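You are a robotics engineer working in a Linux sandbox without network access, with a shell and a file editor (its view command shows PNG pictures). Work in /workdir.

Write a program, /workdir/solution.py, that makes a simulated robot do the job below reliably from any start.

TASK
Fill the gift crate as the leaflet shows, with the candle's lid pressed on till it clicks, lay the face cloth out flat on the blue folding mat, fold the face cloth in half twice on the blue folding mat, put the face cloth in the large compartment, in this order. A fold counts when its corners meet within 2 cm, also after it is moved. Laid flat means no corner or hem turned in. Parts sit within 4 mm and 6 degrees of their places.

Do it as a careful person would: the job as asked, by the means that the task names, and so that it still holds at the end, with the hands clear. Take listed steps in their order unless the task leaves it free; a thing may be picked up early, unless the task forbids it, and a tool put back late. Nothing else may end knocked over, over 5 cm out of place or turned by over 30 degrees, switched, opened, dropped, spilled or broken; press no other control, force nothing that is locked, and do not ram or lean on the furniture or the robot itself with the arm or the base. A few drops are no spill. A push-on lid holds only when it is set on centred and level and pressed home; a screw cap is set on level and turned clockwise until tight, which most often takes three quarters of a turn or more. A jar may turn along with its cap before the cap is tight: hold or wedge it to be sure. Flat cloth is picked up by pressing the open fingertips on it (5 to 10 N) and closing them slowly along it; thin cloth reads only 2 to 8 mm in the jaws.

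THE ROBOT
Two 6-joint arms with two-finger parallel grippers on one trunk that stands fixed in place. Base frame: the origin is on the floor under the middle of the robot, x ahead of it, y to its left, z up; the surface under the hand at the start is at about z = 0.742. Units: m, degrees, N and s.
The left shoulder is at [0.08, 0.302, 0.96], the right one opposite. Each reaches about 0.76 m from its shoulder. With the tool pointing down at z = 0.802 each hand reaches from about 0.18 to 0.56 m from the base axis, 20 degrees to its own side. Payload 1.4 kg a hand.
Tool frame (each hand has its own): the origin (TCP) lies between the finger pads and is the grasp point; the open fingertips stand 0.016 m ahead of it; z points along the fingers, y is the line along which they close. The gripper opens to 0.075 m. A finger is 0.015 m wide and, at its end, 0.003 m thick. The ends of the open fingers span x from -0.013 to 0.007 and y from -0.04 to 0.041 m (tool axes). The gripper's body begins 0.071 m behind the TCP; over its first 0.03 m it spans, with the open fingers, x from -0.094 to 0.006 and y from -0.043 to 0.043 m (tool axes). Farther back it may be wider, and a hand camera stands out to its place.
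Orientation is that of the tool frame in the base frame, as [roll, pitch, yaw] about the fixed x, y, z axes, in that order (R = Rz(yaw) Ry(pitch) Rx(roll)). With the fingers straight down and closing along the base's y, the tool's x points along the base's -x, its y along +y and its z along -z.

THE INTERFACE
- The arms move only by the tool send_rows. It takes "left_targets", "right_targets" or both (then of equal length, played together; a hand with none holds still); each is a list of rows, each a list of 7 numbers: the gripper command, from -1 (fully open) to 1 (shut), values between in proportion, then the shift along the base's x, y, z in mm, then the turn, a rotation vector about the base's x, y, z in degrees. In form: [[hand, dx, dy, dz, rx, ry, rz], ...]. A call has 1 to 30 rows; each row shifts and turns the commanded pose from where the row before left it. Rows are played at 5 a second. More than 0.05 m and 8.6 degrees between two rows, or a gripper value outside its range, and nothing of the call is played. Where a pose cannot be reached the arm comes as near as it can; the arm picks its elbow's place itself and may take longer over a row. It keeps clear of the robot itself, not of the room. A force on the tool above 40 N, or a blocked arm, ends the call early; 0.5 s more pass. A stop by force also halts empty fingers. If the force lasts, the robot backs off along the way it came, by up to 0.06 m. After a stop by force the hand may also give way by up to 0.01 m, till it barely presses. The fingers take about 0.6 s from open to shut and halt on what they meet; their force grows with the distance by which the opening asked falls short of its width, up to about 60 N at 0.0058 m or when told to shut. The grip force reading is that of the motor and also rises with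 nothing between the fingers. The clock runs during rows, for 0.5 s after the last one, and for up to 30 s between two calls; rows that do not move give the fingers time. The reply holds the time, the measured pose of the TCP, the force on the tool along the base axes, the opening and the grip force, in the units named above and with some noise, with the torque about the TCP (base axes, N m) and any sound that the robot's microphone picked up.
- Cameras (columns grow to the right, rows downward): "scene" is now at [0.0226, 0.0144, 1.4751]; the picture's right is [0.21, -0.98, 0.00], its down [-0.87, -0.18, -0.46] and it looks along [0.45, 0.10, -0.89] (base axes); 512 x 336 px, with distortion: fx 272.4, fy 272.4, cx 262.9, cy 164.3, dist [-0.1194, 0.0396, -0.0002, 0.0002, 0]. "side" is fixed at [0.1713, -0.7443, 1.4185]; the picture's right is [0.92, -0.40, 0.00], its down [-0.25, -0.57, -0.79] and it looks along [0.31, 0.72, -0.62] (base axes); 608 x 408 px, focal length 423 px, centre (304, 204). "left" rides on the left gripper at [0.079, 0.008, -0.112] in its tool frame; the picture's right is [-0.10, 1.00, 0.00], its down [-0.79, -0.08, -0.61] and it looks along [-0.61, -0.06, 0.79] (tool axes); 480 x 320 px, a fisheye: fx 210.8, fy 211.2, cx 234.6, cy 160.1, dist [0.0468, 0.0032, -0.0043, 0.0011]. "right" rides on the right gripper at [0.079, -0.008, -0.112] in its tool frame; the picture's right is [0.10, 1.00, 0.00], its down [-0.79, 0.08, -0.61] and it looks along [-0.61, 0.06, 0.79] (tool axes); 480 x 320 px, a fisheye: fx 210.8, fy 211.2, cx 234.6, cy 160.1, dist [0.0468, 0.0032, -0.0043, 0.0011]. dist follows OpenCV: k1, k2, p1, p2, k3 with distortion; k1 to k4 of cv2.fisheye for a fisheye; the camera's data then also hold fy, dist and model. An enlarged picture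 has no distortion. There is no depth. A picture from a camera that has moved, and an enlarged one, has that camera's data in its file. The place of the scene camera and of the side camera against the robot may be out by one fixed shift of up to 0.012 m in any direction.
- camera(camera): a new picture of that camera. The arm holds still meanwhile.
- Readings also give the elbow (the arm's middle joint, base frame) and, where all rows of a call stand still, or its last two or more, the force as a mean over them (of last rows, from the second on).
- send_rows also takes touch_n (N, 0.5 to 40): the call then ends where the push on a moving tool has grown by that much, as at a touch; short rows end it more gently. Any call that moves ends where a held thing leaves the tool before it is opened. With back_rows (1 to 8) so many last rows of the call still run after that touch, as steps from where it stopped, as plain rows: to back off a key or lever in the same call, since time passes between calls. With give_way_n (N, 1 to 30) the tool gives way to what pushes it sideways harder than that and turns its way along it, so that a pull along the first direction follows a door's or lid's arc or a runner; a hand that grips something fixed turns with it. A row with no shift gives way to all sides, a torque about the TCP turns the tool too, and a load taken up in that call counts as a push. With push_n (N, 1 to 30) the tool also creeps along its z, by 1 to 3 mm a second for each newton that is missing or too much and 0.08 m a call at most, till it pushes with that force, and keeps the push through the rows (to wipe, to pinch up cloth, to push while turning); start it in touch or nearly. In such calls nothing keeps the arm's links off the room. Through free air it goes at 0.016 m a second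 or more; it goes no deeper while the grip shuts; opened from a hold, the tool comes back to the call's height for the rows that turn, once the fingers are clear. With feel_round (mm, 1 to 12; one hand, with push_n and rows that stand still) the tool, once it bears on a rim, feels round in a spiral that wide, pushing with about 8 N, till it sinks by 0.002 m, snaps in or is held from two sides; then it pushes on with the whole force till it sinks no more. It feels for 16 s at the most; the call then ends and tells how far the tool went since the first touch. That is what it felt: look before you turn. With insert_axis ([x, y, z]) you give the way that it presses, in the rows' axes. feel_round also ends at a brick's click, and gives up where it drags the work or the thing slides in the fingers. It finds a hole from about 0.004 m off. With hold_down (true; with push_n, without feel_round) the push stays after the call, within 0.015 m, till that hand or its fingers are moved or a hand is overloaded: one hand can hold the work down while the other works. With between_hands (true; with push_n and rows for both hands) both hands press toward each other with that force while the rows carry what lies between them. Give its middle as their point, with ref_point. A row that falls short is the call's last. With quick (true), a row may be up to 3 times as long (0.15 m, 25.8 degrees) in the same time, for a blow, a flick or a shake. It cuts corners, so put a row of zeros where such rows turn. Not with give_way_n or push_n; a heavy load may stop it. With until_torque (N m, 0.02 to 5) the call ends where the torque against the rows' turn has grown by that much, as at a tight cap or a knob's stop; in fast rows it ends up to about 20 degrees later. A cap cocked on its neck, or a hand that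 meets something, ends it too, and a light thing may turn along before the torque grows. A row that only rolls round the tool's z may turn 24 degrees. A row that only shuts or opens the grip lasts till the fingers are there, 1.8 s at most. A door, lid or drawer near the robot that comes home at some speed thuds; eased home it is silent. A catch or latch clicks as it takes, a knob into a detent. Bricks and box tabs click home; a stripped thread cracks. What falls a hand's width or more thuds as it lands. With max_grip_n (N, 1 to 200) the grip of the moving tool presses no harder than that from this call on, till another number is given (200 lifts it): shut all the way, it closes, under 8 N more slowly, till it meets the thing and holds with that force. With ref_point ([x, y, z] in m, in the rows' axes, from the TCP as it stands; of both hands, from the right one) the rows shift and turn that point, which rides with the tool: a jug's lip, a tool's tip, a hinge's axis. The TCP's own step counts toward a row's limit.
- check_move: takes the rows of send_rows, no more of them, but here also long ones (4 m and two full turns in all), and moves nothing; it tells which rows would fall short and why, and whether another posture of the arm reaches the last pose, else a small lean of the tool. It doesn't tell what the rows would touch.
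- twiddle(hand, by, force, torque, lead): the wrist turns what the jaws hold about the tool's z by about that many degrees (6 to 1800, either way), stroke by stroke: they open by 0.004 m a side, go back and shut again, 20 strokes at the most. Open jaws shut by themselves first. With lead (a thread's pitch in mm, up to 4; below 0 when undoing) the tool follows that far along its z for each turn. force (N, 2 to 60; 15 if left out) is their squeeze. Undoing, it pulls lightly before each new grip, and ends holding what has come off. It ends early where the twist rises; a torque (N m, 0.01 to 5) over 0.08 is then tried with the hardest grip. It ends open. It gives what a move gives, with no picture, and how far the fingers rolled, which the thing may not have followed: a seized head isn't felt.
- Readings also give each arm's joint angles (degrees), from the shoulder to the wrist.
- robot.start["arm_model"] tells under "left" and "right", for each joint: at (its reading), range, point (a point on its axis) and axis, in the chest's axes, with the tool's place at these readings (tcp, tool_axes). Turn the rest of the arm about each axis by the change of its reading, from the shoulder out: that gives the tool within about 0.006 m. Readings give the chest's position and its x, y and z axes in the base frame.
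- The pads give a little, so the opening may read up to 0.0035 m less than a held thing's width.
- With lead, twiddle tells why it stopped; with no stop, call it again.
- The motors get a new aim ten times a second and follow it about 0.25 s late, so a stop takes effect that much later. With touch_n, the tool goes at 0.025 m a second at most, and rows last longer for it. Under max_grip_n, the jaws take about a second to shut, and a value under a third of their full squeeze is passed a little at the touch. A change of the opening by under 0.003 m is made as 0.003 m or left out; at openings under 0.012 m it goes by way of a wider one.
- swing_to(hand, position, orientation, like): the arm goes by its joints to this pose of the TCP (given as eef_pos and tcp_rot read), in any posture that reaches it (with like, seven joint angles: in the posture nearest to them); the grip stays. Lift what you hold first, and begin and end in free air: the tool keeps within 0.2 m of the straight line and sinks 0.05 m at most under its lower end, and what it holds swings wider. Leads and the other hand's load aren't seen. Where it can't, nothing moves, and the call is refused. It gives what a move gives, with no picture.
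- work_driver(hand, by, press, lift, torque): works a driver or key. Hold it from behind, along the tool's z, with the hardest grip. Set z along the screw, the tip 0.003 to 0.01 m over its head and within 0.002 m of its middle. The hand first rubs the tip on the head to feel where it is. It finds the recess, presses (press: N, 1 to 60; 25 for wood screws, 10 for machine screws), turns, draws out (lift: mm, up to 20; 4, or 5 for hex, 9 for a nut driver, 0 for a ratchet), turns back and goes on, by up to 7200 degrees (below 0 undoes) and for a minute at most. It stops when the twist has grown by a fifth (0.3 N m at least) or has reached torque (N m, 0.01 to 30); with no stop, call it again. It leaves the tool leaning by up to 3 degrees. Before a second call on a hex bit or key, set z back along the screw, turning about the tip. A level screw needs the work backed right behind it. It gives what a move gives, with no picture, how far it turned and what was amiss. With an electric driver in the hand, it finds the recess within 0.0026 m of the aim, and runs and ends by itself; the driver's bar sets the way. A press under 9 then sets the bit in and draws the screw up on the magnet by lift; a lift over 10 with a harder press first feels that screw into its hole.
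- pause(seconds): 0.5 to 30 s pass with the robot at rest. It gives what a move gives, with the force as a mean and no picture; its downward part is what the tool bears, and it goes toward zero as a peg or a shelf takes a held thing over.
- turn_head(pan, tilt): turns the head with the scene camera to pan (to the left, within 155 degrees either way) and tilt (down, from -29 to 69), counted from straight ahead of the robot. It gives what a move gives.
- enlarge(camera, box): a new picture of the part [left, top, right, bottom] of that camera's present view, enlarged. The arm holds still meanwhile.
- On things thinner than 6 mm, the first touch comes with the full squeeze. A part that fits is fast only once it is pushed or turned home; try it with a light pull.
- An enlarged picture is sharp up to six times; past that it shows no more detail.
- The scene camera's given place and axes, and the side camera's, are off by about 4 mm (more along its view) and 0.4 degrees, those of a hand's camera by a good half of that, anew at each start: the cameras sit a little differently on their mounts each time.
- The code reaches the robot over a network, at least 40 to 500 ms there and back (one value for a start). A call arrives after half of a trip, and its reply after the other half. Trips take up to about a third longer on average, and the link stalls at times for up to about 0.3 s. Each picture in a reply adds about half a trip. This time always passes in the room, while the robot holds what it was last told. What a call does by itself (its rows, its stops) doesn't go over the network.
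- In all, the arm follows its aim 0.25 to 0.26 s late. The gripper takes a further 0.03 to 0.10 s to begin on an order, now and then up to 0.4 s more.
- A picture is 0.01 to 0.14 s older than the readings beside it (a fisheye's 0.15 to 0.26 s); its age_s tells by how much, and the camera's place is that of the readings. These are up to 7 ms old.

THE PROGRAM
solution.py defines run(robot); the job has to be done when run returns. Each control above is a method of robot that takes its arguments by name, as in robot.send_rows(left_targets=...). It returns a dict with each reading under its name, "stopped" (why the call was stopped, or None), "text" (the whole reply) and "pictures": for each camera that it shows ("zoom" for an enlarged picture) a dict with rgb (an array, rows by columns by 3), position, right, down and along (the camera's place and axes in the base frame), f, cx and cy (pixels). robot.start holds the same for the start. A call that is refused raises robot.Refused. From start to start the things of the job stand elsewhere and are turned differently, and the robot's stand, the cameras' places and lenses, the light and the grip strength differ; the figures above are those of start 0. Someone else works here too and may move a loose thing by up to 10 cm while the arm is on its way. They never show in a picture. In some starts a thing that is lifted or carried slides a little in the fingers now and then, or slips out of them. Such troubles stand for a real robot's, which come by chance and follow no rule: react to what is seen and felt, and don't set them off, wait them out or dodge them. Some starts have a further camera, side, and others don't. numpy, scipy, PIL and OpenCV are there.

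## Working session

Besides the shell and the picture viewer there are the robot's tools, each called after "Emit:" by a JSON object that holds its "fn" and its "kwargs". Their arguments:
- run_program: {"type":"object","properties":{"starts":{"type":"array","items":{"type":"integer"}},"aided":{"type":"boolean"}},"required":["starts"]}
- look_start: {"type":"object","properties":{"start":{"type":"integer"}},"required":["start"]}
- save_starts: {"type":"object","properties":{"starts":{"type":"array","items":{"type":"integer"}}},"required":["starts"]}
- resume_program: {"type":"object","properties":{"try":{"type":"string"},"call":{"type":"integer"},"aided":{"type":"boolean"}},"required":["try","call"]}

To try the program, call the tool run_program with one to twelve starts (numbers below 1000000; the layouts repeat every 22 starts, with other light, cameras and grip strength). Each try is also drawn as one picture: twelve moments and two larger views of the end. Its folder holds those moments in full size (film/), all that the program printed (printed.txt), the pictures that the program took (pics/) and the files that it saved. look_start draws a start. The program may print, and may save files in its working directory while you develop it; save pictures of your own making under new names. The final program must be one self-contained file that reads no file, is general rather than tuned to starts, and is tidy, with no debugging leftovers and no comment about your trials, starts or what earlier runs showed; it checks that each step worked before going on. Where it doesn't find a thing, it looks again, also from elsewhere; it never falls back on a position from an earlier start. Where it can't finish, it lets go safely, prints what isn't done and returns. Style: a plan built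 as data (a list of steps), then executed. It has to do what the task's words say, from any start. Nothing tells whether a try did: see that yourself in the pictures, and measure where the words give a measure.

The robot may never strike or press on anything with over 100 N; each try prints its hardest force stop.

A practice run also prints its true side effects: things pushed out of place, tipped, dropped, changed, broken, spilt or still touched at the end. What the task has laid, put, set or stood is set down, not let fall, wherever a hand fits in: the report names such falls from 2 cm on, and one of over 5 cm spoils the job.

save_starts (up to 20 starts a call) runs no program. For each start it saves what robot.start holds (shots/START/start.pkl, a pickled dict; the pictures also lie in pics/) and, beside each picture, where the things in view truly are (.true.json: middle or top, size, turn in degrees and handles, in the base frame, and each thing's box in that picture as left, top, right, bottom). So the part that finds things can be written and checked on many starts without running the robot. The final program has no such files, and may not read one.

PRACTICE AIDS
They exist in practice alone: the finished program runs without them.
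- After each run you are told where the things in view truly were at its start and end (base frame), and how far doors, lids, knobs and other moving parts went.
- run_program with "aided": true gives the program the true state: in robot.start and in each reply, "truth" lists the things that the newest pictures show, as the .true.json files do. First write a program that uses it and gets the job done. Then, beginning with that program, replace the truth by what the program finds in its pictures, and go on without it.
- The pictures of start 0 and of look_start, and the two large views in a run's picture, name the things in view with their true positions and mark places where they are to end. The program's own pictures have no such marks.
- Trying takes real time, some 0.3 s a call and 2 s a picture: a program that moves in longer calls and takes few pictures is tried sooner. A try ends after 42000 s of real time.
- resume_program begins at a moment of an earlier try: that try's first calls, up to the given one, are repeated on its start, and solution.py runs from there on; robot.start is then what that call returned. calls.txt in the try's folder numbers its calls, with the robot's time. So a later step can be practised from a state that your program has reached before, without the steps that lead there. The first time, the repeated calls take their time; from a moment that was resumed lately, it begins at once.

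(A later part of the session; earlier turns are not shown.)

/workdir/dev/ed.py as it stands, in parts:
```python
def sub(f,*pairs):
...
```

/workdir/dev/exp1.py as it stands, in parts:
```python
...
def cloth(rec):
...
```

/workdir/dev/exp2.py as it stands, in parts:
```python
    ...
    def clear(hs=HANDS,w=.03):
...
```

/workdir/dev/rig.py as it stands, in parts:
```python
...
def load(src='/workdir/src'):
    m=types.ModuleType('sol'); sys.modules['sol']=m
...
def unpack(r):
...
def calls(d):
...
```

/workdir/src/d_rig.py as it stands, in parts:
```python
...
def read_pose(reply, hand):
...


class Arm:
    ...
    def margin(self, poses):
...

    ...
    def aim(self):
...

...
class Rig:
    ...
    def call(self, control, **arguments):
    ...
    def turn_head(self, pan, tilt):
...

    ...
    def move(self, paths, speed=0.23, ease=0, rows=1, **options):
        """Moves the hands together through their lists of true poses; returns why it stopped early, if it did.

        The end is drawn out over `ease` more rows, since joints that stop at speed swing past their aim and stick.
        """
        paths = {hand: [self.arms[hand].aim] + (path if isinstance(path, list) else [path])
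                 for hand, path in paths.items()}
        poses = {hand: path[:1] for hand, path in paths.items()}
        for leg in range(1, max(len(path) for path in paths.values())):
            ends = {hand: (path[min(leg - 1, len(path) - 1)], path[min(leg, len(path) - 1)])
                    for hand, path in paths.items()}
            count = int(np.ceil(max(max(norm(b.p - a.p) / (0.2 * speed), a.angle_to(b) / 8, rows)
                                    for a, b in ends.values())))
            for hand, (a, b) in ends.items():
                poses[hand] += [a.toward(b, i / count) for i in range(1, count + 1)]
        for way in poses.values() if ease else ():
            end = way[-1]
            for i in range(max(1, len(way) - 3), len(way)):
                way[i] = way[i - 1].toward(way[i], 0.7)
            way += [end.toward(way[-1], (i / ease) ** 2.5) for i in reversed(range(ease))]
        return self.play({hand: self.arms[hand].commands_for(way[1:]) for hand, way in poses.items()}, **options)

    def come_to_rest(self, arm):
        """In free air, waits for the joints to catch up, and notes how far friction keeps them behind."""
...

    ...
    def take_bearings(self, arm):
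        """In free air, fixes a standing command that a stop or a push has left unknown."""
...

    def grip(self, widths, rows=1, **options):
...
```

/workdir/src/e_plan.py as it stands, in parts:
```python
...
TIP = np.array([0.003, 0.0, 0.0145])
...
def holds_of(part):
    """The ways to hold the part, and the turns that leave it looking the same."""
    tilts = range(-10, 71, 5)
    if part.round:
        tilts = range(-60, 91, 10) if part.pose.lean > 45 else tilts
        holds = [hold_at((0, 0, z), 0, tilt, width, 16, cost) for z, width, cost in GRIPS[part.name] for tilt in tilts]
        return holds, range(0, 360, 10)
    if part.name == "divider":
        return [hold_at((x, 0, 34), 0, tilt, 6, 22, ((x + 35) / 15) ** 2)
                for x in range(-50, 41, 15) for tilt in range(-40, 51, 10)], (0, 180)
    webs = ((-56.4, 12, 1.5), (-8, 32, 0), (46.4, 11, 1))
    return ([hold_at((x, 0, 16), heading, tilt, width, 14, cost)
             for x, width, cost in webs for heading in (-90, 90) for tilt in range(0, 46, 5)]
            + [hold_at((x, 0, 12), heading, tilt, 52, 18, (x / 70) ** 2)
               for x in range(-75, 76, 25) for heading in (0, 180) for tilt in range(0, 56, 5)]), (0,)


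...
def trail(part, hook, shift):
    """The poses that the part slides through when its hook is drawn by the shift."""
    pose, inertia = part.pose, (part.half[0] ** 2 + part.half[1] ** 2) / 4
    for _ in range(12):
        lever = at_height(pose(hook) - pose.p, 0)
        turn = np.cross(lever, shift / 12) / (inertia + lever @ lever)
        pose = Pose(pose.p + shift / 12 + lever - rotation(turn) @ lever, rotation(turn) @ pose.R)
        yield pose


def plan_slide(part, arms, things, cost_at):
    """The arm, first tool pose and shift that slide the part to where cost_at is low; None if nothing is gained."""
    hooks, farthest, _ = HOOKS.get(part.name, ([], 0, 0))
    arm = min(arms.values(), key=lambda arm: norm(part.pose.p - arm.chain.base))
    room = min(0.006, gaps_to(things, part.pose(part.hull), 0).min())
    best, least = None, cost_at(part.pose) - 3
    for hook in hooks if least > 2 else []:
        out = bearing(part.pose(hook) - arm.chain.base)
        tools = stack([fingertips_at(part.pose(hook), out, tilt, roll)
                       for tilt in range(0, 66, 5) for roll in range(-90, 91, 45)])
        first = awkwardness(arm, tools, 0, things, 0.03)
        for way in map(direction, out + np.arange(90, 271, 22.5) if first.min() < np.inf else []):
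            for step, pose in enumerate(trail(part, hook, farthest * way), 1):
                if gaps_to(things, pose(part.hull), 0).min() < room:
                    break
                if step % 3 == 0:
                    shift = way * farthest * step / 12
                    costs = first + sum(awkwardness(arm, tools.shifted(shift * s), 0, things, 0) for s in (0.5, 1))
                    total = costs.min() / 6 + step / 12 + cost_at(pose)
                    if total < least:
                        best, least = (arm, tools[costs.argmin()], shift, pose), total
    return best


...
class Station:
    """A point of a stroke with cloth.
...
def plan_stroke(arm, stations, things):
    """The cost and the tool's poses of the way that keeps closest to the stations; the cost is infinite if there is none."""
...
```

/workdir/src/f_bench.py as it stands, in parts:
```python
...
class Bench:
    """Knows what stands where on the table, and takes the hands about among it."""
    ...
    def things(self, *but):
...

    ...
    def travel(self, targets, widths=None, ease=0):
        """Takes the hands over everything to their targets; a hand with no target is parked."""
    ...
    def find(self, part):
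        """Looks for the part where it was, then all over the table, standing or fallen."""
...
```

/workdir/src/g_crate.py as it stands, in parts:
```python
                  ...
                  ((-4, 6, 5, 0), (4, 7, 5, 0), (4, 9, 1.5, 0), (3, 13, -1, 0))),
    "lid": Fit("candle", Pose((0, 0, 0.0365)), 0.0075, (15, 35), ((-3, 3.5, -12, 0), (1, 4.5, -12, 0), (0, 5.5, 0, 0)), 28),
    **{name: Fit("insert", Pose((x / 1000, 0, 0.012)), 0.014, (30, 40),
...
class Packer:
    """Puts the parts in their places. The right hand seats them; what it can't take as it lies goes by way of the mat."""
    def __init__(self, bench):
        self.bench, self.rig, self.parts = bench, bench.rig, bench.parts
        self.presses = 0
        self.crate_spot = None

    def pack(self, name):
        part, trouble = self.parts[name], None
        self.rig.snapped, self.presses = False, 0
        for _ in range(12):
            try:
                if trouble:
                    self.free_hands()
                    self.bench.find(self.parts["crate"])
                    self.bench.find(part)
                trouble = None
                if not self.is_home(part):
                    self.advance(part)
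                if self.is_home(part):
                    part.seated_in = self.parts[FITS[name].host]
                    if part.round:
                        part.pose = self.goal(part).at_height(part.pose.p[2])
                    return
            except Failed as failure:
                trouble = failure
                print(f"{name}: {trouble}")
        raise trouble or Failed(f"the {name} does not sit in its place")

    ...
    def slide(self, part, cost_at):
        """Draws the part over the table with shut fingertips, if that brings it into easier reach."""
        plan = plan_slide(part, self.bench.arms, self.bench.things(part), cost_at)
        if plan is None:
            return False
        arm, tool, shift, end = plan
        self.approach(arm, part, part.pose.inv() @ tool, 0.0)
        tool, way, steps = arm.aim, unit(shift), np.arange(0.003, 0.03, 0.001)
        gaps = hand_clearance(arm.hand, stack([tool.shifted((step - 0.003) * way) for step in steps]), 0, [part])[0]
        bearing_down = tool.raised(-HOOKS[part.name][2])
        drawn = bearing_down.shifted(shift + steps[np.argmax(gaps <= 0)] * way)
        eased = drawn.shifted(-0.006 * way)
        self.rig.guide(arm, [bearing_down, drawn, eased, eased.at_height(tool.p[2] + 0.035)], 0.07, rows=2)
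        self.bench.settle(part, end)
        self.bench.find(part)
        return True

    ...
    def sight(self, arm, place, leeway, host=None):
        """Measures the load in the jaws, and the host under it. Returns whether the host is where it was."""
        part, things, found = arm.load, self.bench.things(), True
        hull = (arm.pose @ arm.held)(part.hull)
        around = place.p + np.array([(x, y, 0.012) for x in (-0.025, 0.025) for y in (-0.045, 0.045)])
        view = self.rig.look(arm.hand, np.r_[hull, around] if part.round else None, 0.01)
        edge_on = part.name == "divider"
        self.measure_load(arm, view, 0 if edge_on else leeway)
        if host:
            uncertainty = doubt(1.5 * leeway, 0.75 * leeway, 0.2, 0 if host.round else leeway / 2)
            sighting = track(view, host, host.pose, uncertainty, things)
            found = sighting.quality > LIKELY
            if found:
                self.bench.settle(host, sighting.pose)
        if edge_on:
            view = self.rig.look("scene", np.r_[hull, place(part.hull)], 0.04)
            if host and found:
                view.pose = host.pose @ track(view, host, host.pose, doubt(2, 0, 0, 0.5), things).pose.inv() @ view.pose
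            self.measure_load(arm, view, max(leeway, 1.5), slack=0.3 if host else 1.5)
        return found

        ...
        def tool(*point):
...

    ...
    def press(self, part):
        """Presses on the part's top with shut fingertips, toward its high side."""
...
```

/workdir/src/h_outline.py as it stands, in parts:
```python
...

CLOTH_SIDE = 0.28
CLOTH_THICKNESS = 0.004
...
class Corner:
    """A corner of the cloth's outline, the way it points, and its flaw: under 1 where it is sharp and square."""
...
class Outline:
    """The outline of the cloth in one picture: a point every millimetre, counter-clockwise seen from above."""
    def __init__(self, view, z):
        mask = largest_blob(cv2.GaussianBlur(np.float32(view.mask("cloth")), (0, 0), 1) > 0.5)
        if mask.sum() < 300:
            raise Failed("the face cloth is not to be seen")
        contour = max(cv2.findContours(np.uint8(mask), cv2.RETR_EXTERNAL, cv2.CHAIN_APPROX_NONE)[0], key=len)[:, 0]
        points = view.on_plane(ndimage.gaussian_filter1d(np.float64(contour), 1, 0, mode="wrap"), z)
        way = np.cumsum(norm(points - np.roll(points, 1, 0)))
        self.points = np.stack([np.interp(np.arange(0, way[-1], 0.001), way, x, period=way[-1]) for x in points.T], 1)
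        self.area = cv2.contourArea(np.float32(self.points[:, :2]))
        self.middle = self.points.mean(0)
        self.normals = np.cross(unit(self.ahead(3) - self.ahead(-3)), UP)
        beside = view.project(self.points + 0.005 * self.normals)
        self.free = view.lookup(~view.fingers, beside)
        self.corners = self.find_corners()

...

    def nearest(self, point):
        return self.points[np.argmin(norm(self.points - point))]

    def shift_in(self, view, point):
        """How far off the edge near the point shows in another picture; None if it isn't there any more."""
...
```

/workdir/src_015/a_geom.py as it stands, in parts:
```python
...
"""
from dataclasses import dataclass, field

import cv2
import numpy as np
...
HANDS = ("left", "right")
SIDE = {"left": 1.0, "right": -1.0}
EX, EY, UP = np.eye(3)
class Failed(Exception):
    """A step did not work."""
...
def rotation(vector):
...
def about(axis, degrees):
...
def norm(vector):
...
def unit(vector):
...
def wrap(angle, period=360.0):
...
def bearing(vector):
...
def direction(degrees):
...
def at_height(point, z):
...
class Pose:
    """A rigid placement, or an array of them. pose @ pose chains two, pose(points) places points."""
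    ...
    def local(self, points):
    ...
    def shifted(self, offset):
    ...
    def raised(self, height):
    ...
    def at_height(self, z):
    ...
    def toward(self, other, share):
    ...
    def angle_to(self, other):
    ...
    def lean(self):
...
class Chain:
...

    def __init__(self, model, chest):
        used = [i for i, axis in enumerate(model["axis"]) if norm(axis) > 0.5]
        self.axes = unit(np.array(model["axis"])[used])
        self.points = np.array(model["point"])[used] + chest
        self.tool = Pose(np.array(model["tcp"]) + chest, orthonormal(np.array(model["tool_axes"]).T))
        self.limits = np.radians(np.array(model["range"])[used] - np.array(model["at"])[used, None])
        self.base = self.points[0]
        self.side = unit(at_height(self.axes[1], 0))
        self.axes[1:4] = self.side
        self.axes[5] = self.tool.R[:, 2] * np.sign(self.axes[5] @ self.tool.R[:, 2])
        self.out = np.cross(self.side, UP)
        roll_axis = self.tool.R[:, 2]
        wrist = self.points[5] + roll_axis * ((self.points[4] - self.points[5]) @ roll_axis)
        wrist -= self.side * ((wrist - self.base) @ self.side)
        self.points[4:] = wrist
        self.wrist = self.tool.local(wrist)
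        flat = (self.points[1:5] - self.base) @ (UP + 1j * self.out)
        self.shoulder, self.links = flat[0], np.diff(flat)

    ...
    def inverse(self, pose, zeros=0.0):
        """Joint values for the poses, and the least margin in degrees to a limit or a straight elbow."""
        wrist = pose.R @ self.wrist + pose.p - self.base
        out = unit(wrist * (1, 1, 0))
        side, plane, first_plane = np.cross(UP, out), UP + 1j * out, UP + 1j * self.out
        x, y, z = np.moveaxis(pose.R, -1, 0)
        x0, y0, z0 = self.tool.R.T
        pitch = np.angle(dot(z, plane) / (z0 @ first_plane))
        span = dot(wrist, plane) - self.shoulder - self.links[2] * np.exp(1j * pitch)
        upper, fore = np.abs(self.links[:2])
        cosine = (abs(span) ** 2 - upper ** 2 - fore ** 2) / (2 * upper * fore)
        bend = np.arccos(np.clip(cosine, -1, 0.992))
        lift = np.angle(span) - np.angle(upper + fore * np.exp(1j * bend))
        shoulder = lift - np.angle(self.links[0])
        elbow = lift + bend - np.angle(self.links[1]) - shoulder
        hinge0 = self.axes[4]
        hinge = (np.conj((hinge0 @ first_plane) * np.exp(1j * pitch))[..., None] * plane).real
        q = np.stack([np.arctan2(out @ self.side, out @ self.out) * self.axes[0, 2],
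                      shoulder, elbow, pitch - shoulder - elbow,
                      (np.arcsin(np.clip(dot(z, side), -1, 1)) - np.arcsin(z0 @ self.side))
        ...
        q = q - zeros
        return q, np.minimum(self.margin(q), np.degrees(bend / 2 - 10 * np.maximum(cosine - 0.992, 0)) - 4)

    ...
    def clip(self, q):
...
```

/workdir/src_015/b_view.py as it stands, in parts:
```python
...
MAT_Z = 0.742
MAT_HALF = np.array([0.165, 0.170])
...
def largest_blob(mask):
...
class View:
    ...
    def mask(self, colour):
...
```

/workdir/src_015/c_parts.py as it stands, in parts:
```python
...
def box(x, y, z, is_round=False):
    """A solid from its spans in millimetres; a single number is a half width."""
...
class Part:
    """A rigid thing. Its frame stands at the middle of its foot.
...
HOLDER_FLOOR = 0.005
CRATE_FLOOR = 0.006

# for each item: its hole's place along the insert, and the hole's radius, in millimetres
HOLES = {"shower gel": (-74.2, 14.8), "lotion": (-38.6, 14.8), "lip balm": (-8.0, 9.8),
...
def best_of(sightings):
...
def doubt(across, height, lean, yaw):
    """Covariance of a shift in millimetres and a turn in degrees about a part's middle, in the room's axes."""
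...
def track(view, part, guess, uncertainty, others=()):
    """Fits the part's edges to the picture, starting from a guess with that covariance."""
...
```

```bash
cd /workdir/dev; python - <<'E'
from rig import *
S=load()
def trace(d,h,lo,hi):
    C=calls('../runs/'+d); a=S.Arm(h,unpack(C[0][2])); T=a.command; at=np.array(C[0][2]['arm_model'][h]['at'])[[0,1,3,4,5,6]]
    for nm,k,r in C[1:hi+1]:
        for x in k.get(h+'_targets',[]): T=S.Pose(T.p+np.array(x[1:4])/1000,S.rotation(np.radians(x[4:]))@T.R)
        if r['n']>=lo and nm=='send_rows': print(d[9:],r['n'],'cmd',(np.degrees(a.chain.inverse(T)[0])+at).round(1)[:4],'is',np.array(r[h+'_joint angles'])[[0,1,3,4]],np.round(r[h+'_wrist_force']),r[h+'_wrist_torque'])
        if r['stopped']: T=S.read_pose(r,h)
trace('016_start57','left',26,32); trace('016_start24','right',63,68); trace('016_start22','right',49,49); trace('016_start41','right',48,48)
E
```

```text
57 26 cmd [ 9.2 73.5 21.6 79.8] is [ 9.2 73.1 22.6 79.4] [1. 0. 0.] [0.01, 0.03, 0.01]
57 29 cmd [ 8.6 81.5 21.5 70.5] is [ 8.6 81.1 21.9 70.6] [-1. -0.  1.] [0.0, 0.02, -0.03]
57 30 cmd [ 8.6 80.7 23.3 69.3] is [ 8.5 81.1 22.3 69.8] [-3.  1.  1.] [-0.05, -0.07, -0.02]
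57 31 cmd [ 9.  80.7 24.  68.6] is [ 8.8 80.2 24.5 68.9] [-6.  1.  4.] [0.01, -0.05, -0.02]
57 32 cmd [10.1 71.4 43.  58.7] is [ 9.7 69.4 42.3 54.7] [ 1.  4. 27.] [0.01, 0.12, -0.03]
24 63 cmd [20.9 76.2 21.  54.9] is [21.  74.1 24.5 53.3] [1. 0. 1.] [0.0, 0.01, 0.03]
24 67 cmd [20.5 84.1 21.  45.6] is [20.6 83.5 20.8 47.5] [-3. -2.  9.] [-0.18, -0.04, -0.09]
24 68 cmd [22.6 77.  34.5 38.7] is [22.5 76.  35.9 36.8] [-6. -2.  1.] [0.03, -0.04, 0.01]
22 49 cmd [69.3 58.1 21.  66.2] is [69.1 59.4 17.6 69.1] [-1. -1.  0.] [-0.04, -0.05, -0.02]
41 48 cmd [ 9.1 70.5 21.  53.1] is [ 9.2 70.5 21.1 52.2] [-3. -1.  0.] [0.02, 0.03, 0.02]
```

```bash
cd /workdir; cp -r src src_016; cd dev; PYTHONPATH=. python - <<'E'
from ed import sub
sub('src/a_geom.py',
'''        bend = np.arccos(np.clip(cosine, -1, 0.992))''','''        bend = np.arccos(np.clip(cosine, -1, self.STRAIGHT))''',
'''        return q, np.minimum(self.margin(q), np.degrees(bend / 2 - 10 * np.maximum(cosine - 0.992, 0)) - 4)''',
'''        return q, np.minimum(self.margin(q), np.degrees(0.7 * bend - 10 * np.maximum(cosine - self.STRAIGHT, 0)) - 10.5)''',
'''    def __init__(self, model, chest):''','''    STRAIGHT = np.cos(np.radians(15))

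    def __init__(self, model, chest):''',
'from dataclasses import dataclass, field\n','from dataclasses import dataclass, field\nfrom functools import partial\n')
sub('src/d_rig.py','a.angle_to(b) / 8, rows)','a.angle_to(b) / min(8, 50 * speed), rows)')
sub('src/e_plan.py',
'''    webs = ((-56.4, 12, 1.5), (-8, 32, 0), (46.4, 11, 1))
''','''    webs, tilts = ((-56.4, 12, 1.5), (-8, 32, 0), (46.4, 11, 1)), np.r_[0:30:5, 30:56:2.5]
''','for heading in (-90, 90) for tilt in range(0, 46, 5)]','for heading in (-90, 90) for tilt in tilts[tilts <= 45]]',
'for heading in (0, 180) for tilt in range(0, 56, 5)]','for heading in (0, 180) for tilt in tilts]',
'''    """The poses that the part slides through when its hook is drawn by the shift."""
    pose, inertia = part.pose, (part.half[0] ** 2 + part.half[1] ** 2) / 4
''','''    """The poses that the part slides through when its hook is drawn by the shift. Wedged in a hole, it turns little."""
    pose, inertia = part.pose, (part.half[0] ** 2 + part.half[1] ** 2) * (1.5 if part.holes else 0.25)
''',
'''def plan_slide(part, arms, things, cost_at):
    """The arm, first tool pose and shift that slide the part to where cost_at is low; None if nothing is gained."""''',
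'''def plan_slide(part, arms, things, cost_at, gain):
    """The arm, first tool pose, shift and end of a slide that lowers cost_at by at least the gain, or None."""''',
'cost_at(part.pose) - 3','cost_at(part.pose) - gain')
sub('src/g_crate.py',
'((-3, 3.5, -12, 0), (1, 4.5, -12, 0), (0, 5.5, 0, 0)), 28)','((-3, 3.5, -12, 0), (1, 4.5, -12, 0), (2, 4.5, -4, 0), (1, 5.5, 0, 0)), 28)',
'''        self.presses = 0
        self.crate_spot''','''        self.presses = self.slides = 0
        self.crate_spot''',
'self.rig.snapped, self.presses = False, 0','self.rig.snapped, self.presses, self.slides = False, 0, 0',
'''        plan = plan_slide(part, self.bench.arms, self.bench.things(part), cost_at)
        if plan is None:
            return False
''','''        mat = Part("mat", "mat", [box(*1000 * MAT_HALF, (-5, 0))], pose=self.bench.mat)
        plan = plan_slide(part, self.bench.arms, self.bench.things(part) + [mat], cost_at, 3 + 3 * self.slides)
        if plan is None:
            return False
        self.slides += 1
''',
'''            sighting = track(view, host, host.pose, uncertainty, things)
            found''','''            sighting = track(view, host, host.pose, uncertainty, things)
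            if sighting.quality < SURE:
                sighting = best_of([sighting, track(view, host, host.pose, uncertainty + doubt(5, 0, 2 * host.round, 0), things)])
            found''')
sub('src/h_outline.py',
'CLOTH_SIDE = 0.28','CLOTH_SIDE = 0.276',
'''        mask = largest_blob(cv2.GaussianBlur(np.float32(view.mask("cloth")), (0, 0), 1) > 0.5)
        if mask.sum() < 300:
            raise Failed("the face cloth is not to be seen")
''','''        mask = largest_blob(cv2.GaussianBlur(np.float32(view.mask("cloth")), (0, 0), 1) > 0.5)
        if mask.sum() < 300:
            raise Failed("the face cloth is not to be seen")
''',
'''        self.area = cv2.contourArea(np.float32(self.points[:, :2]))
''','''        self.openness = cv2.contourArea(np.float32(self.points[:, :2])) / CLOTH_SIDE ** 2
''',
'''    def nearest(self, point):''','''    def measures(self, depth, width, tolerance):
        """Whether the outline is a rectangle of these shares of the cloth's side."""
        far_left, far_right, near_left, near_right = (corner.point for corner in self.quad().values())
        sides = norm(np.array([far_left - near_left, far_right - near_right, far_left - far_right, near_left - near_right]))
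        return (np.abs(sides - CLOTH_SIDE * np.repeat((depth, width), 2)).max() < tolerance
                and abs(self.openness - depth * width) < 0.06)

    def nearest(self, point):''')
E
grep -n "MAT_HALF\|^def box" -A1 ../src/b_view.py ../src/c_parts.py | head -12
cat > ../src/i_cloth.py <<'E'


# ---------------------------------------------------------------- handling the cloth

HOVER = 0.07
PINCH_FORCE = 8
IRONING_WIDTH = 0.024
IRONING_LENGTH = 0.045
TURNS = (0, -15, 15, -30, 30, -45, 45)
TUNE = dict(wide=0.054, lean=45, lean2=45, inset2=0.4, bite2=0.034, pulled=0.8, short2=0.003, bite4=0.04, inset4=0.5)


@dataclass
class Nip:
    """A pinch: where the outer finger meets the cloth's edge, the way into the cloth, and how much of it is gathered.

    The inner finger stays on its spot, the anchor, while the outer one pushes the edge up into a ridge against it.
    """
    edge: np.ndarray
    inward: np.ndarray
    bite: float
    layers: int = 1

    def __post_init__(self):
        self.thickness = self.layers * CLOTH_THICKNESS
        self.width = self.bite + max(0.008, self.thickness)
        self.anchor = at_height(self.edge + self.bite * self.inward, MAT_Z)
        self.facing = bearing(-self.inward)
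        self.lean = -np.degrees(np.arcsin(self.thickness / self.width))
        self.station = Station(self.anchor - self.width / 2 * self.inward, self.facing, self.lean, (9, 0), self.width)

    def stroke(self, points, facing, lean):
        """Stations from this pinch through the points, turning on the way to the facing and the lean."""
        way = np.cumsum(norm(np.diff([self.anchor] + points, axis=0)))
        stations = [Station(point, self.facing + min(1, 2 * share) * wrap(facing - self.facing),
                            self.lean + share * (lean - self.lean), (30, 45)) for point, share in zip(points, way / way[-1])]
        stations[-1].width = IRONING_WIDTH
        return [self.station] + stations


def corner_nip(corner, turn):
    """A pinch on the corner that closes along its diagonal, or turned from that by up to 45 degrees."""
    hem = about(UP, 135 * np.sign(turn)) @ corner.outward
    return Nip(corner.point + abs(turn) / 2250 * hem, about(UP, turn) @ -corner.outward, 0.036 - abs(turn) / 7500)


def folding(nip, onto, lean):
    """Stations that carry the pinched edge over in an arc and lay it on the edge opposite."""
    arc = ((0.05, 0.03), (0.22, 0.078), (0.5, 0.1), (0.78, 0.075), (0.95, 0.035), (1, 2 * nip.thickness + 0.003))
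    points = [nip.anchor + share * (onto.anchor - nip.anchor) + height * UP for share, height in arc]
    return nip.stroke(points, bearing(onto.inward), lean)


@dataclass
class Stroke:
    """What one hand does with the cloth: its pinch, its poses from there on, and how wide it opens at the end.

    On the last stretch it is open and irons out the ridge that it held.
    """
    cost: float
    arm: Arm
    nip: Nip
    poses: list
    release: float


def cheapest(strokes):
    """The cheapest of the strokes, or the first that is easy."""
    best = None
    for stroke in strokes:
        best = stroke if best is None or stroke.cost < best.cost else best
        if best.cost < 1.2:
            break
    return best


class Folder:
    """Spreads, folds and stows the face cloth."""

    def __init__(self, bench):
        self.bench, self.rig, self.arms = bench, bench.rig, bench.arms
        self.crate = bench.parts["crate"]
        self.outline = None

    def spread(self):
        for attempt in range(12):
            self.look(1)
            if self.lies_in(1):
                return
            stalled = attempt % 4 == 3 and self.outline.openness < 0.8
            self.perform(not stalled and self.by_two_corners() or self.by_one_corner(attempt))
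        raise Failed("the face cloth does not come out flat")

    def fold(self, layers):
        """Folds the cloth, which lies in so many layers, in half."""
        for _ in range(4):
            self.perform(self.first_fold() if layers == 1 else self.second_fold(), onto_itself=True)
            self.look(2 * layers)
            if self.lies_in(2 * layers):
                return
            if not self.lies_in(layers):
                break
        raise Failed("the corners of the face cloth do not meet")

    def stow(self):
        for _ in range(4):
            self.perform(self.stowing())
            self.look(4)
            beyond = np.abs(self.crate.pose.local(self.outline.points)[:, :2] - COMPARTMENT[:2]).max()
            if beyond < 0.115 and 0.17 < self.outline.openness < 0.33:
                return
            if not self.lies_in(4):
                break
        raise Failed("the face cloth does not lie folded in the large compartment")

    def look(self, layers):
        """Takes the cloth's outline from the head, with the hands out of the way."""
        self.bench.fixtures["heap"].pose = None
        self.bench.find(self.crate)
        z = MAT_Z + layers * CLOTH_THICKNESS / 2
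        for pan in (0, 35, -35):
            try:
                rough = Outline(self.rig.turn_head(pan, HEAD_TILT) if pan else self.rig.look("scene"), z)
                self.outline = Outline(self.rig.look("scene", rough.points, 0.03), z)
                return
            except Failed:
                continue
            finally:
                if pan:
                    self.rig.turn_head(0, HEAD_TILT)
        raise Failed("the face cloth is not to be seen")

    def lies_in(self, layers):
        """Whether the cloth lies on the mat in so many flat layers."""
        outline, corners = self.outline, self.outline.quad().values()
        beyond = (np.abs(self.bench.mat.local(outline.points)[:, :2]) - MAT_HALF).max()
        if layers == 1:
            return outline.measures(1, 1, 0.016) and beyond < 0.003 and max(corner.flaw for corner in corners) < 2.5
        return beyond < 0.05 and (outline.measures(0.5, 1, 0.016) if layers == 2 else outline.measures(0.52, 0.52, 0.03))

    def by_two_corners(self):
        """The strokes that lay the cloth out by two corners, or first bring one of these within reach; or None."""
        for corners, over in self.hems()[:3]:
            strokes = [self.laying(hand, corners[hand], over) for hand in HANDS]
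            worst = max(strokes, key=lambda stroke: stroke.cost)
            side, base, corner = SIDE[worst.arm.hand], worst.arm.chain.base, corners[worst.arm.hand]
            x = np.clip(corner.point[0], 0.3, 0.42)
            spot = np.array([x, base[1] - side * np.sqrt(0.48 ** 2 - (x - base[0]) ** 2), MAT_Z])
            if worst.cost > 2.2 and (corner.point - spot)[1] * side < 0.02 and norm(corner.point - spot) > 0.02:
                stroke = self.trailing(corner, [(corner.point + spot) / 2 + 0.02 * UP, spot + 0.007 * UP])
                if stroke.cost < np.inf:
                    return [stroke]
            if worst.cost < np.inf:
                return strokes
        return None

    def by_one_corner(self, attempt):
        """The stroke that hangs the cloth from one corner and trails it across the mat, which bares other corners."""
        corners = sorted(self.outline.corners, key=lambda corner: corner.flaw + corner.outward @ direction(137 * attempt) / 2)
        points = list(self.bench.mat([(-0.02, 0.16, 0.33), (-0.02, 0.04, 0.13), (-0.02, -0.08, 0.007)]))
        strokes = (self.trailing(corner, [at_height(corner.point, MAT_Z + 0.15)] + points) for corner in corners)
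        return next(([stroke] for stroke in strokes if stroke.cost < np.inf), [])

    def hems(self):
        """Pairs of sharp corners that may be the ends of one hem, best first.

        Each comes as a corner for each hand, and whether the cloth turns over when it is laid out by them.
        """
        corners, hems = self.outline.corners, []
        for i, first in enumerate(corners):
            between = np.inf
            for second in corners[i + 1:] + corners[:i]:
                flaw, gap = max(first.flaw, second.flaw), second.point - first.point
                if (flaw < min(2.5, between - 0.3) and 0.13 < norm(gap) < 1.07 * CLOTH_SIDE and abs(gap[1]) > 0.08
                        and np.cross(gap, self.outline.middle - first.point)[2] > 0):
                    over = gap[1] < 0
                    # what a fold or a lay has left undone has its free corners at the near end
                    rank = first.flaw + second.flaw - 3 * abs(gap[1]) + over * (0.4 if self.outline.openness > 0.9 else -0.4)
                    hems.append((rank, dict(zip(HANDS, (first, second) if over else (second, first))), over))
                between = min(between, second.flaw)
        return [hem[1:] for hem in sorted(hems, key=lambda hem: hem[0])]

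    def plan(self, hand, nip, stations, onward, cost=0.0, release=IRONING_WIDTH):
        last = stations[-1]
        ironed = Station(last.point + IRONING_LENGTH * onward, last.facing, last.lean, last.give, last.width)
        effort, poses = plan_stroke(self.arms[hand], stations + [ironed], self.bench.things())
        return Stroke(cost + effort, self.arms[hand], nip, poses, release)

    def laying(self, hand, corner, over):
        """The stroke that hangs the cloth from this corner over the mat's near edge and draws it to the far one."""
        mat, side = self.bench.mat, SIDE[hand]
        place = Corner(mat((CLOTH_SIDE / 2 - 0.01, side * (CLOTH_SIDE / 2 + 0.004), 0)), mat.R @ unit((1, side, 0)), 0)

        def stroke(turn):
            nip, end = corner_nip(corner, turn), corner_nip(place, -turn if over else turn)
            x, y, _ = mat.local(end.anchor)
            lay = list(mat([(-0.13, y, 0.3), (-0.17, y, 0.29), (-0.165, y, 0.25), (-0.11, y, 0.19),
                            (0, y, 0.1), (x - 0.03, y, 0.035), (x, y, CLOTH_THICKNESS + 0.003)]))
            lift = [nip.anchor + 0.04 * UP, at_height(0.6 * nip.anchor + 0.4 * lay[0], MAT_Z + 0.2)]
            return self.plan(hand, nip, nip.stroke(lift + lay, end.facing + 180 * over, 45 * over), -end.inward,
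                             abs(turn) / 15, IRONING_WIDTH if over else TUNE["wide"])

        return cheapest(map(stroke, TURNS[:5]))

    def trailing(self, corner, points):
        """The stroke of either hand that lifts the corner and trails it through the points."""
        way = unit(at_height(points[-1] - points[-2], 0))

        def stroke(hand, turn):
            nip = corner_nip(corner, turn)
            facing = nip.facing + np.clip(wrap(bearing(way) + turn - nip.facing), -45, 45)
            return self.plan(hand, nip, nip.stroke([nip.anchor + 0.02 * UP] + points, facing, 0), way, abs(turn) / 45, TUNE["wide"])

        return cheapest(stroke(hand, turn) for turn in TURNS for hand in HANDS)

    def first_fold(self):
        """The strokes that lay the far corners on the near ones."""
        quad = self.outline.quad()

        def stroke(hand, turn):
            nip, onto = corner_nip(quad["far", hand], turn), corner_nip(quad["near", hand], -turn)
            return self.plan(hand, nip, folding(nip, onto, TUNE["lean"]), -onto.inward, abs(turn) / 10)

        return [cheapest(stroke(hand, turn) for turn in TURNS[:5]) for hand in HANDS]

    def side_nip(self, hand, share, bite, layers):
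        """A pinch on the left or right edge of the folded cloth, that share of the way from its near end."""
        quad = self.outline.quad()
        near, far = quad["near", hand].point, quad["far", hand].point
        return Nip(self.outline.nearest(near + share * (far - near)), SIDE[hand] * np.cross(unit(far - near), UP), bite, layers)

    def second_fold(self):
        """The stroke that lays the right end on the left one, which leaves the crease toward the crate."""
        nip, onto = self.side_nip("right", TUNE["inset2"], TUNE["bite2"], 2), self.side_nip("left", TUNE["inset2"], TUNE["bite2"] + TUNE["short2"], 2)
        return [min((self.plan(hand, nip, folding(nip, onto, TUNE["lean2"]), -onto.inward) for hand in HANDS),
                    key=lambda stroke: stroke.cost)]

    def stowing(self):
        """The stroke that takes the folded cloth by its crease and trails it over the crate's wall."""
        nip, crate = self.side_nip("right", TUNE["inset4"], TUNE["bite4"], 4), self.crate.pose
        points = [nip.anchor + 0.05 * UP, nip.anchor + 0.11 * UP - 0.05 * nip.inward]
        points += list(crate([COMPARTMENT + (0.14 * (TUNE["inset4"] - 0.5), y, z) for y, z in ((0.085, 0.115), (0.005, 0.08), (-0.027, 0.045), (-0.035, 0.016))]))
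        return [self.plan("right", nip, nip.stroke(points, crate.yaw - 90, -10), UP)]

    def perform(self, strokes, onto_itself=False):
        """Carries the strokes out as far as they go, and leaves the hands clear."""
        if max((stroke.cost for stroke in strokes), default=np.inf) == np.inf:
            raise Failed("there is no way to take the face cloth as it lies")
        try:
            self.pinch(strokes, onto_itself)
            self.carry(strokes, onto_itself)
            self.let_go(strokes)
        except Failed as failure:
            print(f"face cloth: {failure}")
        self.free_hands()

    def pinch(self, strokes, onto_itself):
        """Finds the edge anew from each hand, presses the open fingertips on it and closes them slowly."""
        rig = self.rig
        self.bench.travel({s.arm.hand: s.poses[0].raised(HOVER) for s in strokes},
                          {s.arm.hand: s.nip.width for s in strokes}, ease=4)
        tools = {}
        for s in strokes:
            rig.come_to_rest(s.arm)
            shift = self.outline.shift_in(rig.look(s.arm.hand), s.nip.edge)
            if shift is None:
                raise Failed("it is no longer where it was")
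            tools[s.arm.hand] = s.poses[0].shifted(shift)
        self.bear_down(tools)
        shut = {s.arm.hand: s.arm.aim.shifted(s.nip.inward * (s.nip.width / 2 - s.nip.thickness)) for s in strokes}
        felt = [np.clip(s.arm.pose(TIP)[2] - s.poses[0](TIP)[2], -0.004, 0.004) for s in strokes]
        if rig.move(shut, rows=6, widths=dict.fromkeys(shut, 0.0), rest=1):
            rig.grip(dict.fromkeys(shut, 0.0))
        if any(s.arm.opening < 0.0015 + 0.0025 * np.log2(s.nip.layers) for s in strokes):
            rig.move({hand: tool.raised(0.005) for hand, tool in tools.items()}, rows=3,
                     widths={s.arm.hand: s.nip.width for s in strokes})
            raise Failed("the jaws did not get hold of it")
        # where the inner fingers have not stayed on their spots, they have pulled the whole cloth along
        pulled = TUNE["pulled"] * onto_itself * np.mean([s.arm.pose(TIP) - shut[s.arm.hand](TIP) for s in strokes], 0)
        for s, height in zip(strokes, felt):
            s.poses = [s.arm.pose.raised(0.005)] + [pose.shifted(at_height(pulled, height)) for pose in s.poses[1:]]

    def bear_down(self, tools):
        """Lowers the open fingertips to these poses, and on till they press. An arm is stiffer the nearer its hand is."""
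        arms = {hand: self.arms[hand] for hand in tools}
        idle = {hand: arm.force[2] for hand, arm in arms.items()}
        give = {hand: norm((tools[hand].p - arm.chain.base)[:2]) ** 2 / 300 for hand, arm in arms.items()}
        ways = {hand: [tool.raised(0.015), tool.raised(0.003 - PINCH_FORCE * give[hand])] for hand, tool in tools.items()}
        if self.rig.move(ways, 0.1, 2, rest=2, max_grip_n=200):
            raise Failed("a hand was stopped on its way to it")
        for _ in range(3):
            missing = {hand: PINCH_FORCE + idle[hand] - arm.force[2] for hand, arm in arms.items()}
            if max(map(abs, missing.values())) < 2.5:
                break
            self.rig.move({hand: arm.aim.raised(-np.clip(missing[hand] * give[hand], -0.004, 0.006))
                           for hand, arm in arms.items()}, rest=2)

    def carry(self, strokes, onto_itself):
        """Takes the hands through their poses.

        If the cloth slips from one of them, the other still lays it down; a fold that is not nearly done it takes back.
        """
        stopped = self.rig.move({s.arm.hand: s.poses[1:-1] for s in strokes}, 0.15, ease=2)
        if not stopped:
            return
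        self.rig.call("pause", seconds=0.5)
        if all(s.arm.opening < 0.001 for s in strokes):
            raise Failed(stopped)
        print(f"face cloth: {stopped}")
        last = len(strokes[0].poses) - 2
        reached = np.argmin([norm(pose.p - strokes[0].arm.pose.p) for pose in strokes[0].poses[:last]])
        for s in strokes:
            back = s.poses[reached::-1] + [s.poses[0].shifted(-IRONING_LENGTH * s.nip.inward)]
            s.poses = back if onto_itself and reached < last - 2 else s.poses[reached + 1:]
        stopped = self.rig.move({s.arm.hand: s.poses[:-1] for s in strokes}, 0.15, ease=2)
        if stopped:
            raise Failed(stopped)

    def let_go(self, strokes):
        """Opens the jaws and draws the trailing finger over the ridge that they held."""
        self.rig.move({s.arm.hand: s.poses[-2].toward(s.poses[-1], (s.release - IRONING_WIDTH) / 2 / IRONING_LENGTH) for s in strokes},
                      rows=2, rest=1, widths={s.arm.hand: s.release + s.nip.thickness / 2 for s in strokes})
        self.rig.move({s.arm.hand: s.poses[-1] for s in strokes}, 0.06,
                      widths={s.arm.hand: IRONING_WIDTH + s.nip.thickness / 2 for s in strokes})

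    def free_hands(self):
        """Lowers what cloth is still held, opens the jaws and lifts the hands clear."""
        rig = self.rig
        holding = {hand: arm.aim.at_height(MAT_Z + 0.07) for hand, arm in self.arms.items()
                   if arm.width == 0 and arm.opening > 0.001 and arm.pose.p[2] > MAT_Z + 0.09}
        if holding:
            rig.move(holding, 0.12)
        shut = {hand: arm.opening + IRONING_WIDTH for hand, arm in self.arms.items() if arm.width == 0}
        if shut:
            rig.grip(shut)
        low = {hand: arm.aim.at_height(MAT_Z + 0.11) for hand, arm in self.arms.items() if arm.aim.p[2] < MAT_Z + 0.1}
        if low:
            rig.move(low, 0.15)
        for arm in self.arms.values():
            rig.take_bearings(arm)
E
cat > ../src/j_main.py <<'E'


# ---------------------------------------------------------------- the job

LEAFLET_ORDER = ("divider", "insert", "lip balm", "lotion", "shower gel", "candle", "bath salts")
SETBACKS = 4


@dataclass
class Step:
    """A step of the job. Its action checks its own result; if that fails, the job goes on so many steps back."""
    words: str
    action: callable
    back: int = 0


def make_plan(bench, packer, folder):
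    return [
        Step("calibrate the cameras and arms on the folding mat", bench.calibrate),
        Step("find the crate and what goes in it", bench.survey),
        *(Step(f"put the {name} in its place", partial(packer.pack, name)) for name in LEAFLET_ORDER),
        Step("press the lid on the candle till it clicks", partial(packer.pack, "lid")),
        Step("lay the face cloth out flat on the mat", folder.spread),
        Step("fold the face cloth in half", partial(folder.fold, 1), back=1),
        Step("fold the face cloth in half again", partial(folder.fold, 2), back=2),
        Step("put the face cloth in the large compartment", folder.stow, back=3),
    ]


def run(robot):
    bench = Bench(robot)
    packer, folder = Packer(bench), Folder(bench)
    plan, done, setbacks = make_plan(bench, packer, folder), 0, 0
    while done < len(plan) and setbacks < SETBACKS:
        step = plan[done]
        try:
            step.action()
            done += 1
        except Failed as failure:
            print(f"Could not {step.words}: {failure}")
            done, setbacks = done - step.back, setbacks + 1
            try:
                packer.free_hands()
                bench.travel({})
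            except Failed as failure:
                print(f"Could not clear the hands: {failure}")
    print("Not done: " + "; ".join(step.words for step in plan[done:]) if done < len(plan) else "All steps are done.")
E
PYTHONPATH=. python - <<'E'
from ed import sub
sub('src/c_parts.py','CRATE_FLOOR = 0.006\n','CRATE_FLOOR = 0.006\nCOMPARTMENT = np.array([-0.034, 0, 0])\n')
E
cat instr.py
```

```text
../src/b_view.py:7:MAT_HALF = np.array([0.165, 0.170])
../src/b_view.py-8-GRID_PITCH = 0.05
--
../src/b_view.py:185:        beyond = (np.abs(points) - MAT_HALF).max(1) * pixels_per_metre
../src/b_view.py-186-        return np.r_[np.maximum(beyond[:len(inside)], 0), np.minimum(beyond[len(inside):], 0)]
--
../src/b_view.py:231:    behind = (offset[..., 0] > MAT_HALF[0]) & (offset[..., 0] < 0.44) & (np.abs(offset[..., 1]) < 0.4)
../src/b_view.py-232-    paper = chart_of(view, view.mask("white") & ~view.mask("table"), TABLE_Z) & behind
--
../src/c_parts.py:54:def box(x, y, z, is_round=False):
../src/c_parts.py-55-    """A solid from its spans in millimetres; a single number is a half width."""
"""dev logging by monkeypatching"""
from rig import *
NAMES={'crate':'gift crate','divider':'crate divider','insert':'cork insert','shower gel':'shower gel bottle','lotion':'lotion bottle','lip balm':'lip balm stick','bath salts':'bath salts jar','candle':'travel candle','lid':'candle lid'}
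def instrument(S,rec,ctx):
    log=rec.log; S.print=lambda *a:log('PRINT',*a); tf=open('tracks.pkl','wb')
    mm=lambda v:(np.asarray(v)*1000).round(1)
    def verr(part,pose):
        t=rec.truth.get(NAMES[part.name]); b=ctx.get('bench')
        if t is None or b is None: return ''
        off=np.array(rec.truth['blue folding mat']['top']); p=b.mat.local(pose(part.middle))+off
        y='' if part.round else ' yaw %.1f'%S.wrap(pose.yaw-b.mat.yaw-t['yaw']-90*(part.name=='crate'),180)
        return 'err %s%s lean %.1f/%s'%(mm(p-t['centre']),y,pose.lean,t['tilt'])
    tr=S.track
    def track(view,part,guess,unc,others=()):
        s=tr(view,part,guess,unc,others)
        if not ctx.get('quiet'):
            log('   track',part.name,'q %.2f'%s.quality,'moved',mm(s.pose(part.middle)-guess(part.middle)),'%.1f°'%guess.angle_to(s.pose),verr(part,s.pose))
            pickle.dump(dict(n=getattr(view,'n',None),cam=getattr(view,'cam',None),gains=getattr(view,'g',1),view=(view.pose.p,view.pose.R),part=part.name,guess=(guess.p,guess.R),unc=unc,pose=(s.pose.p,s.pose.R),q=s.quality,others={o.name:(o.pose.p,o.pose.R) for o in others if o.pose is not None}),tf); tf.flush()
        return s
    S.track=track
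    sp=S.spot
    def spot(view,part,others,fallen=False):
        ctx['quiet']=1; s=sp(view,part,others,fallen); ctx['quiet']=0
        if s and s.quality>.4: log('   spot',part.name,fallen,'q %.2f'%s.quality,verr(part,s.pose))
        return s
    S.spot=spot
    def wrapm(cls,name,pre=None,post=None):
        f=getattr(cls,name)
        def g(self,*a,**k):
            if pre: pre(self,*a,**k)
            r=f(self,*a,**k)
            if post: post(r,self,*a,**k)
            return r
        setattr(cls,name,g)
    def tag(v,self,camera,*a,**k): v.n=rec.n; v.cam=camera; v.g=self.gains[camera]
    wrapm(S.Rig,'look',post=tag)
    def st(r,self,arm,pose,*a,**k):
        pose=pose[-1] if isinstance(pose,list) else pose
        log('   guide',arm.hand[0],'z %.4f off'%pose.p[2],mm(arm.pose.p-pose.p),np.degrees(S.rotvec(arm.pose.R@pose.R.T)).round(1),'F',arm.force.round(),'o',arm.opening)
    wrapm(S.Rig,'guide',post=st)
    wrapm(S.Rig,'grip',post=lambda r,self,w,*a,**k:log('   grip',{h:(round(float(x),4),self.arms[h].opening,self.reply.get(h+'_grasp_force')) for h,x in w.items()}))
    def lag(r,self,t,*a,**k):
        for h in t: a=self.arms[h]; log('   travel',h[0],t[h].p.round(3),'m %.1f'%a.margin(t[h]),'lag',np.degrees(a.chain.inverse(a.command)[0]-a.chain.inverse(a.reading)[0]).round(2),'o',a.opening)
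    wrapm(S.Bench,'travel',post=lag)
    def att(T): return 'hd %.0f tilt %.0f'%(S.bearing(np.cross(T.R[:,1],S.UP)),np.degrees(np.arctan2(-T.R[2,0],-T.R[2,2])))
    wrapm(S.Packer,'pick',pre=lambda self,part,c:log(' PICK',part.name,c.arm.hand,att(part.pose@c.grip),'->',att(c.place@c.grip),'tip',mm(c.hold.tool(S.TIP)),'w',c.hold.width,'final',c.final))
    for n in('seat','set_down','free_hands','let_go','press'): wrapm(S.Packer,n,pre=lambda *a,n=n,**k:log(' '+n.upper()))
    def rel(r,self,arm,place,lee,host=None):
        if host: o=self.goal(arm.load).inv()@arm.load.pose; log('   rel',mm(self.goal(arm.load).R@o.p),'lean %.1f'%o.lean,'' if arm.load.round else 'yaw %.1f'%S.wrap(o.yaw,180))
    wrapm(S.Packer,'sight',post=rel)
    wrapm(S.Rig,'come_to_rest',pre=lambda self,a:print(a.hand[0],*a.sense,*np.degrees(a.lag).round(3),*np.degrees(a.lags[a.sense,range(6)]).round(3),*mm(a.pose.p-a.aim.p),file=open('lags.txt','a')))
    wrapm(S.Bench,'find',pre=lambda self,p:log(' FIND',p.name))
    wrapm(S.Packer,'pack',pre=lambda self,n:log('PACK',n),post=lambda r,self,n:log('HOME',n,mm((self.goal(self.parts[n]).inv()@self.parts[n].pose).p),{k:v for k,v in rec.truth.get(NAMES[n],{}).items() if k not in('name','size','box')}))
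    ps=S.plan_slide
    def plan_slide(part,*a):
        r=ps(part,*a)
        if r: log(' SLIDE',part.name,r[0].hand,mm(part.pose.local(r[1](S.TIP))),r[1].R[:,2].round(2),mm(r[2]),'to',r[3].p.round(3),round(r[3].yaw))
        return r
    S.plan_slide=plan_slide
    return wrapm
```

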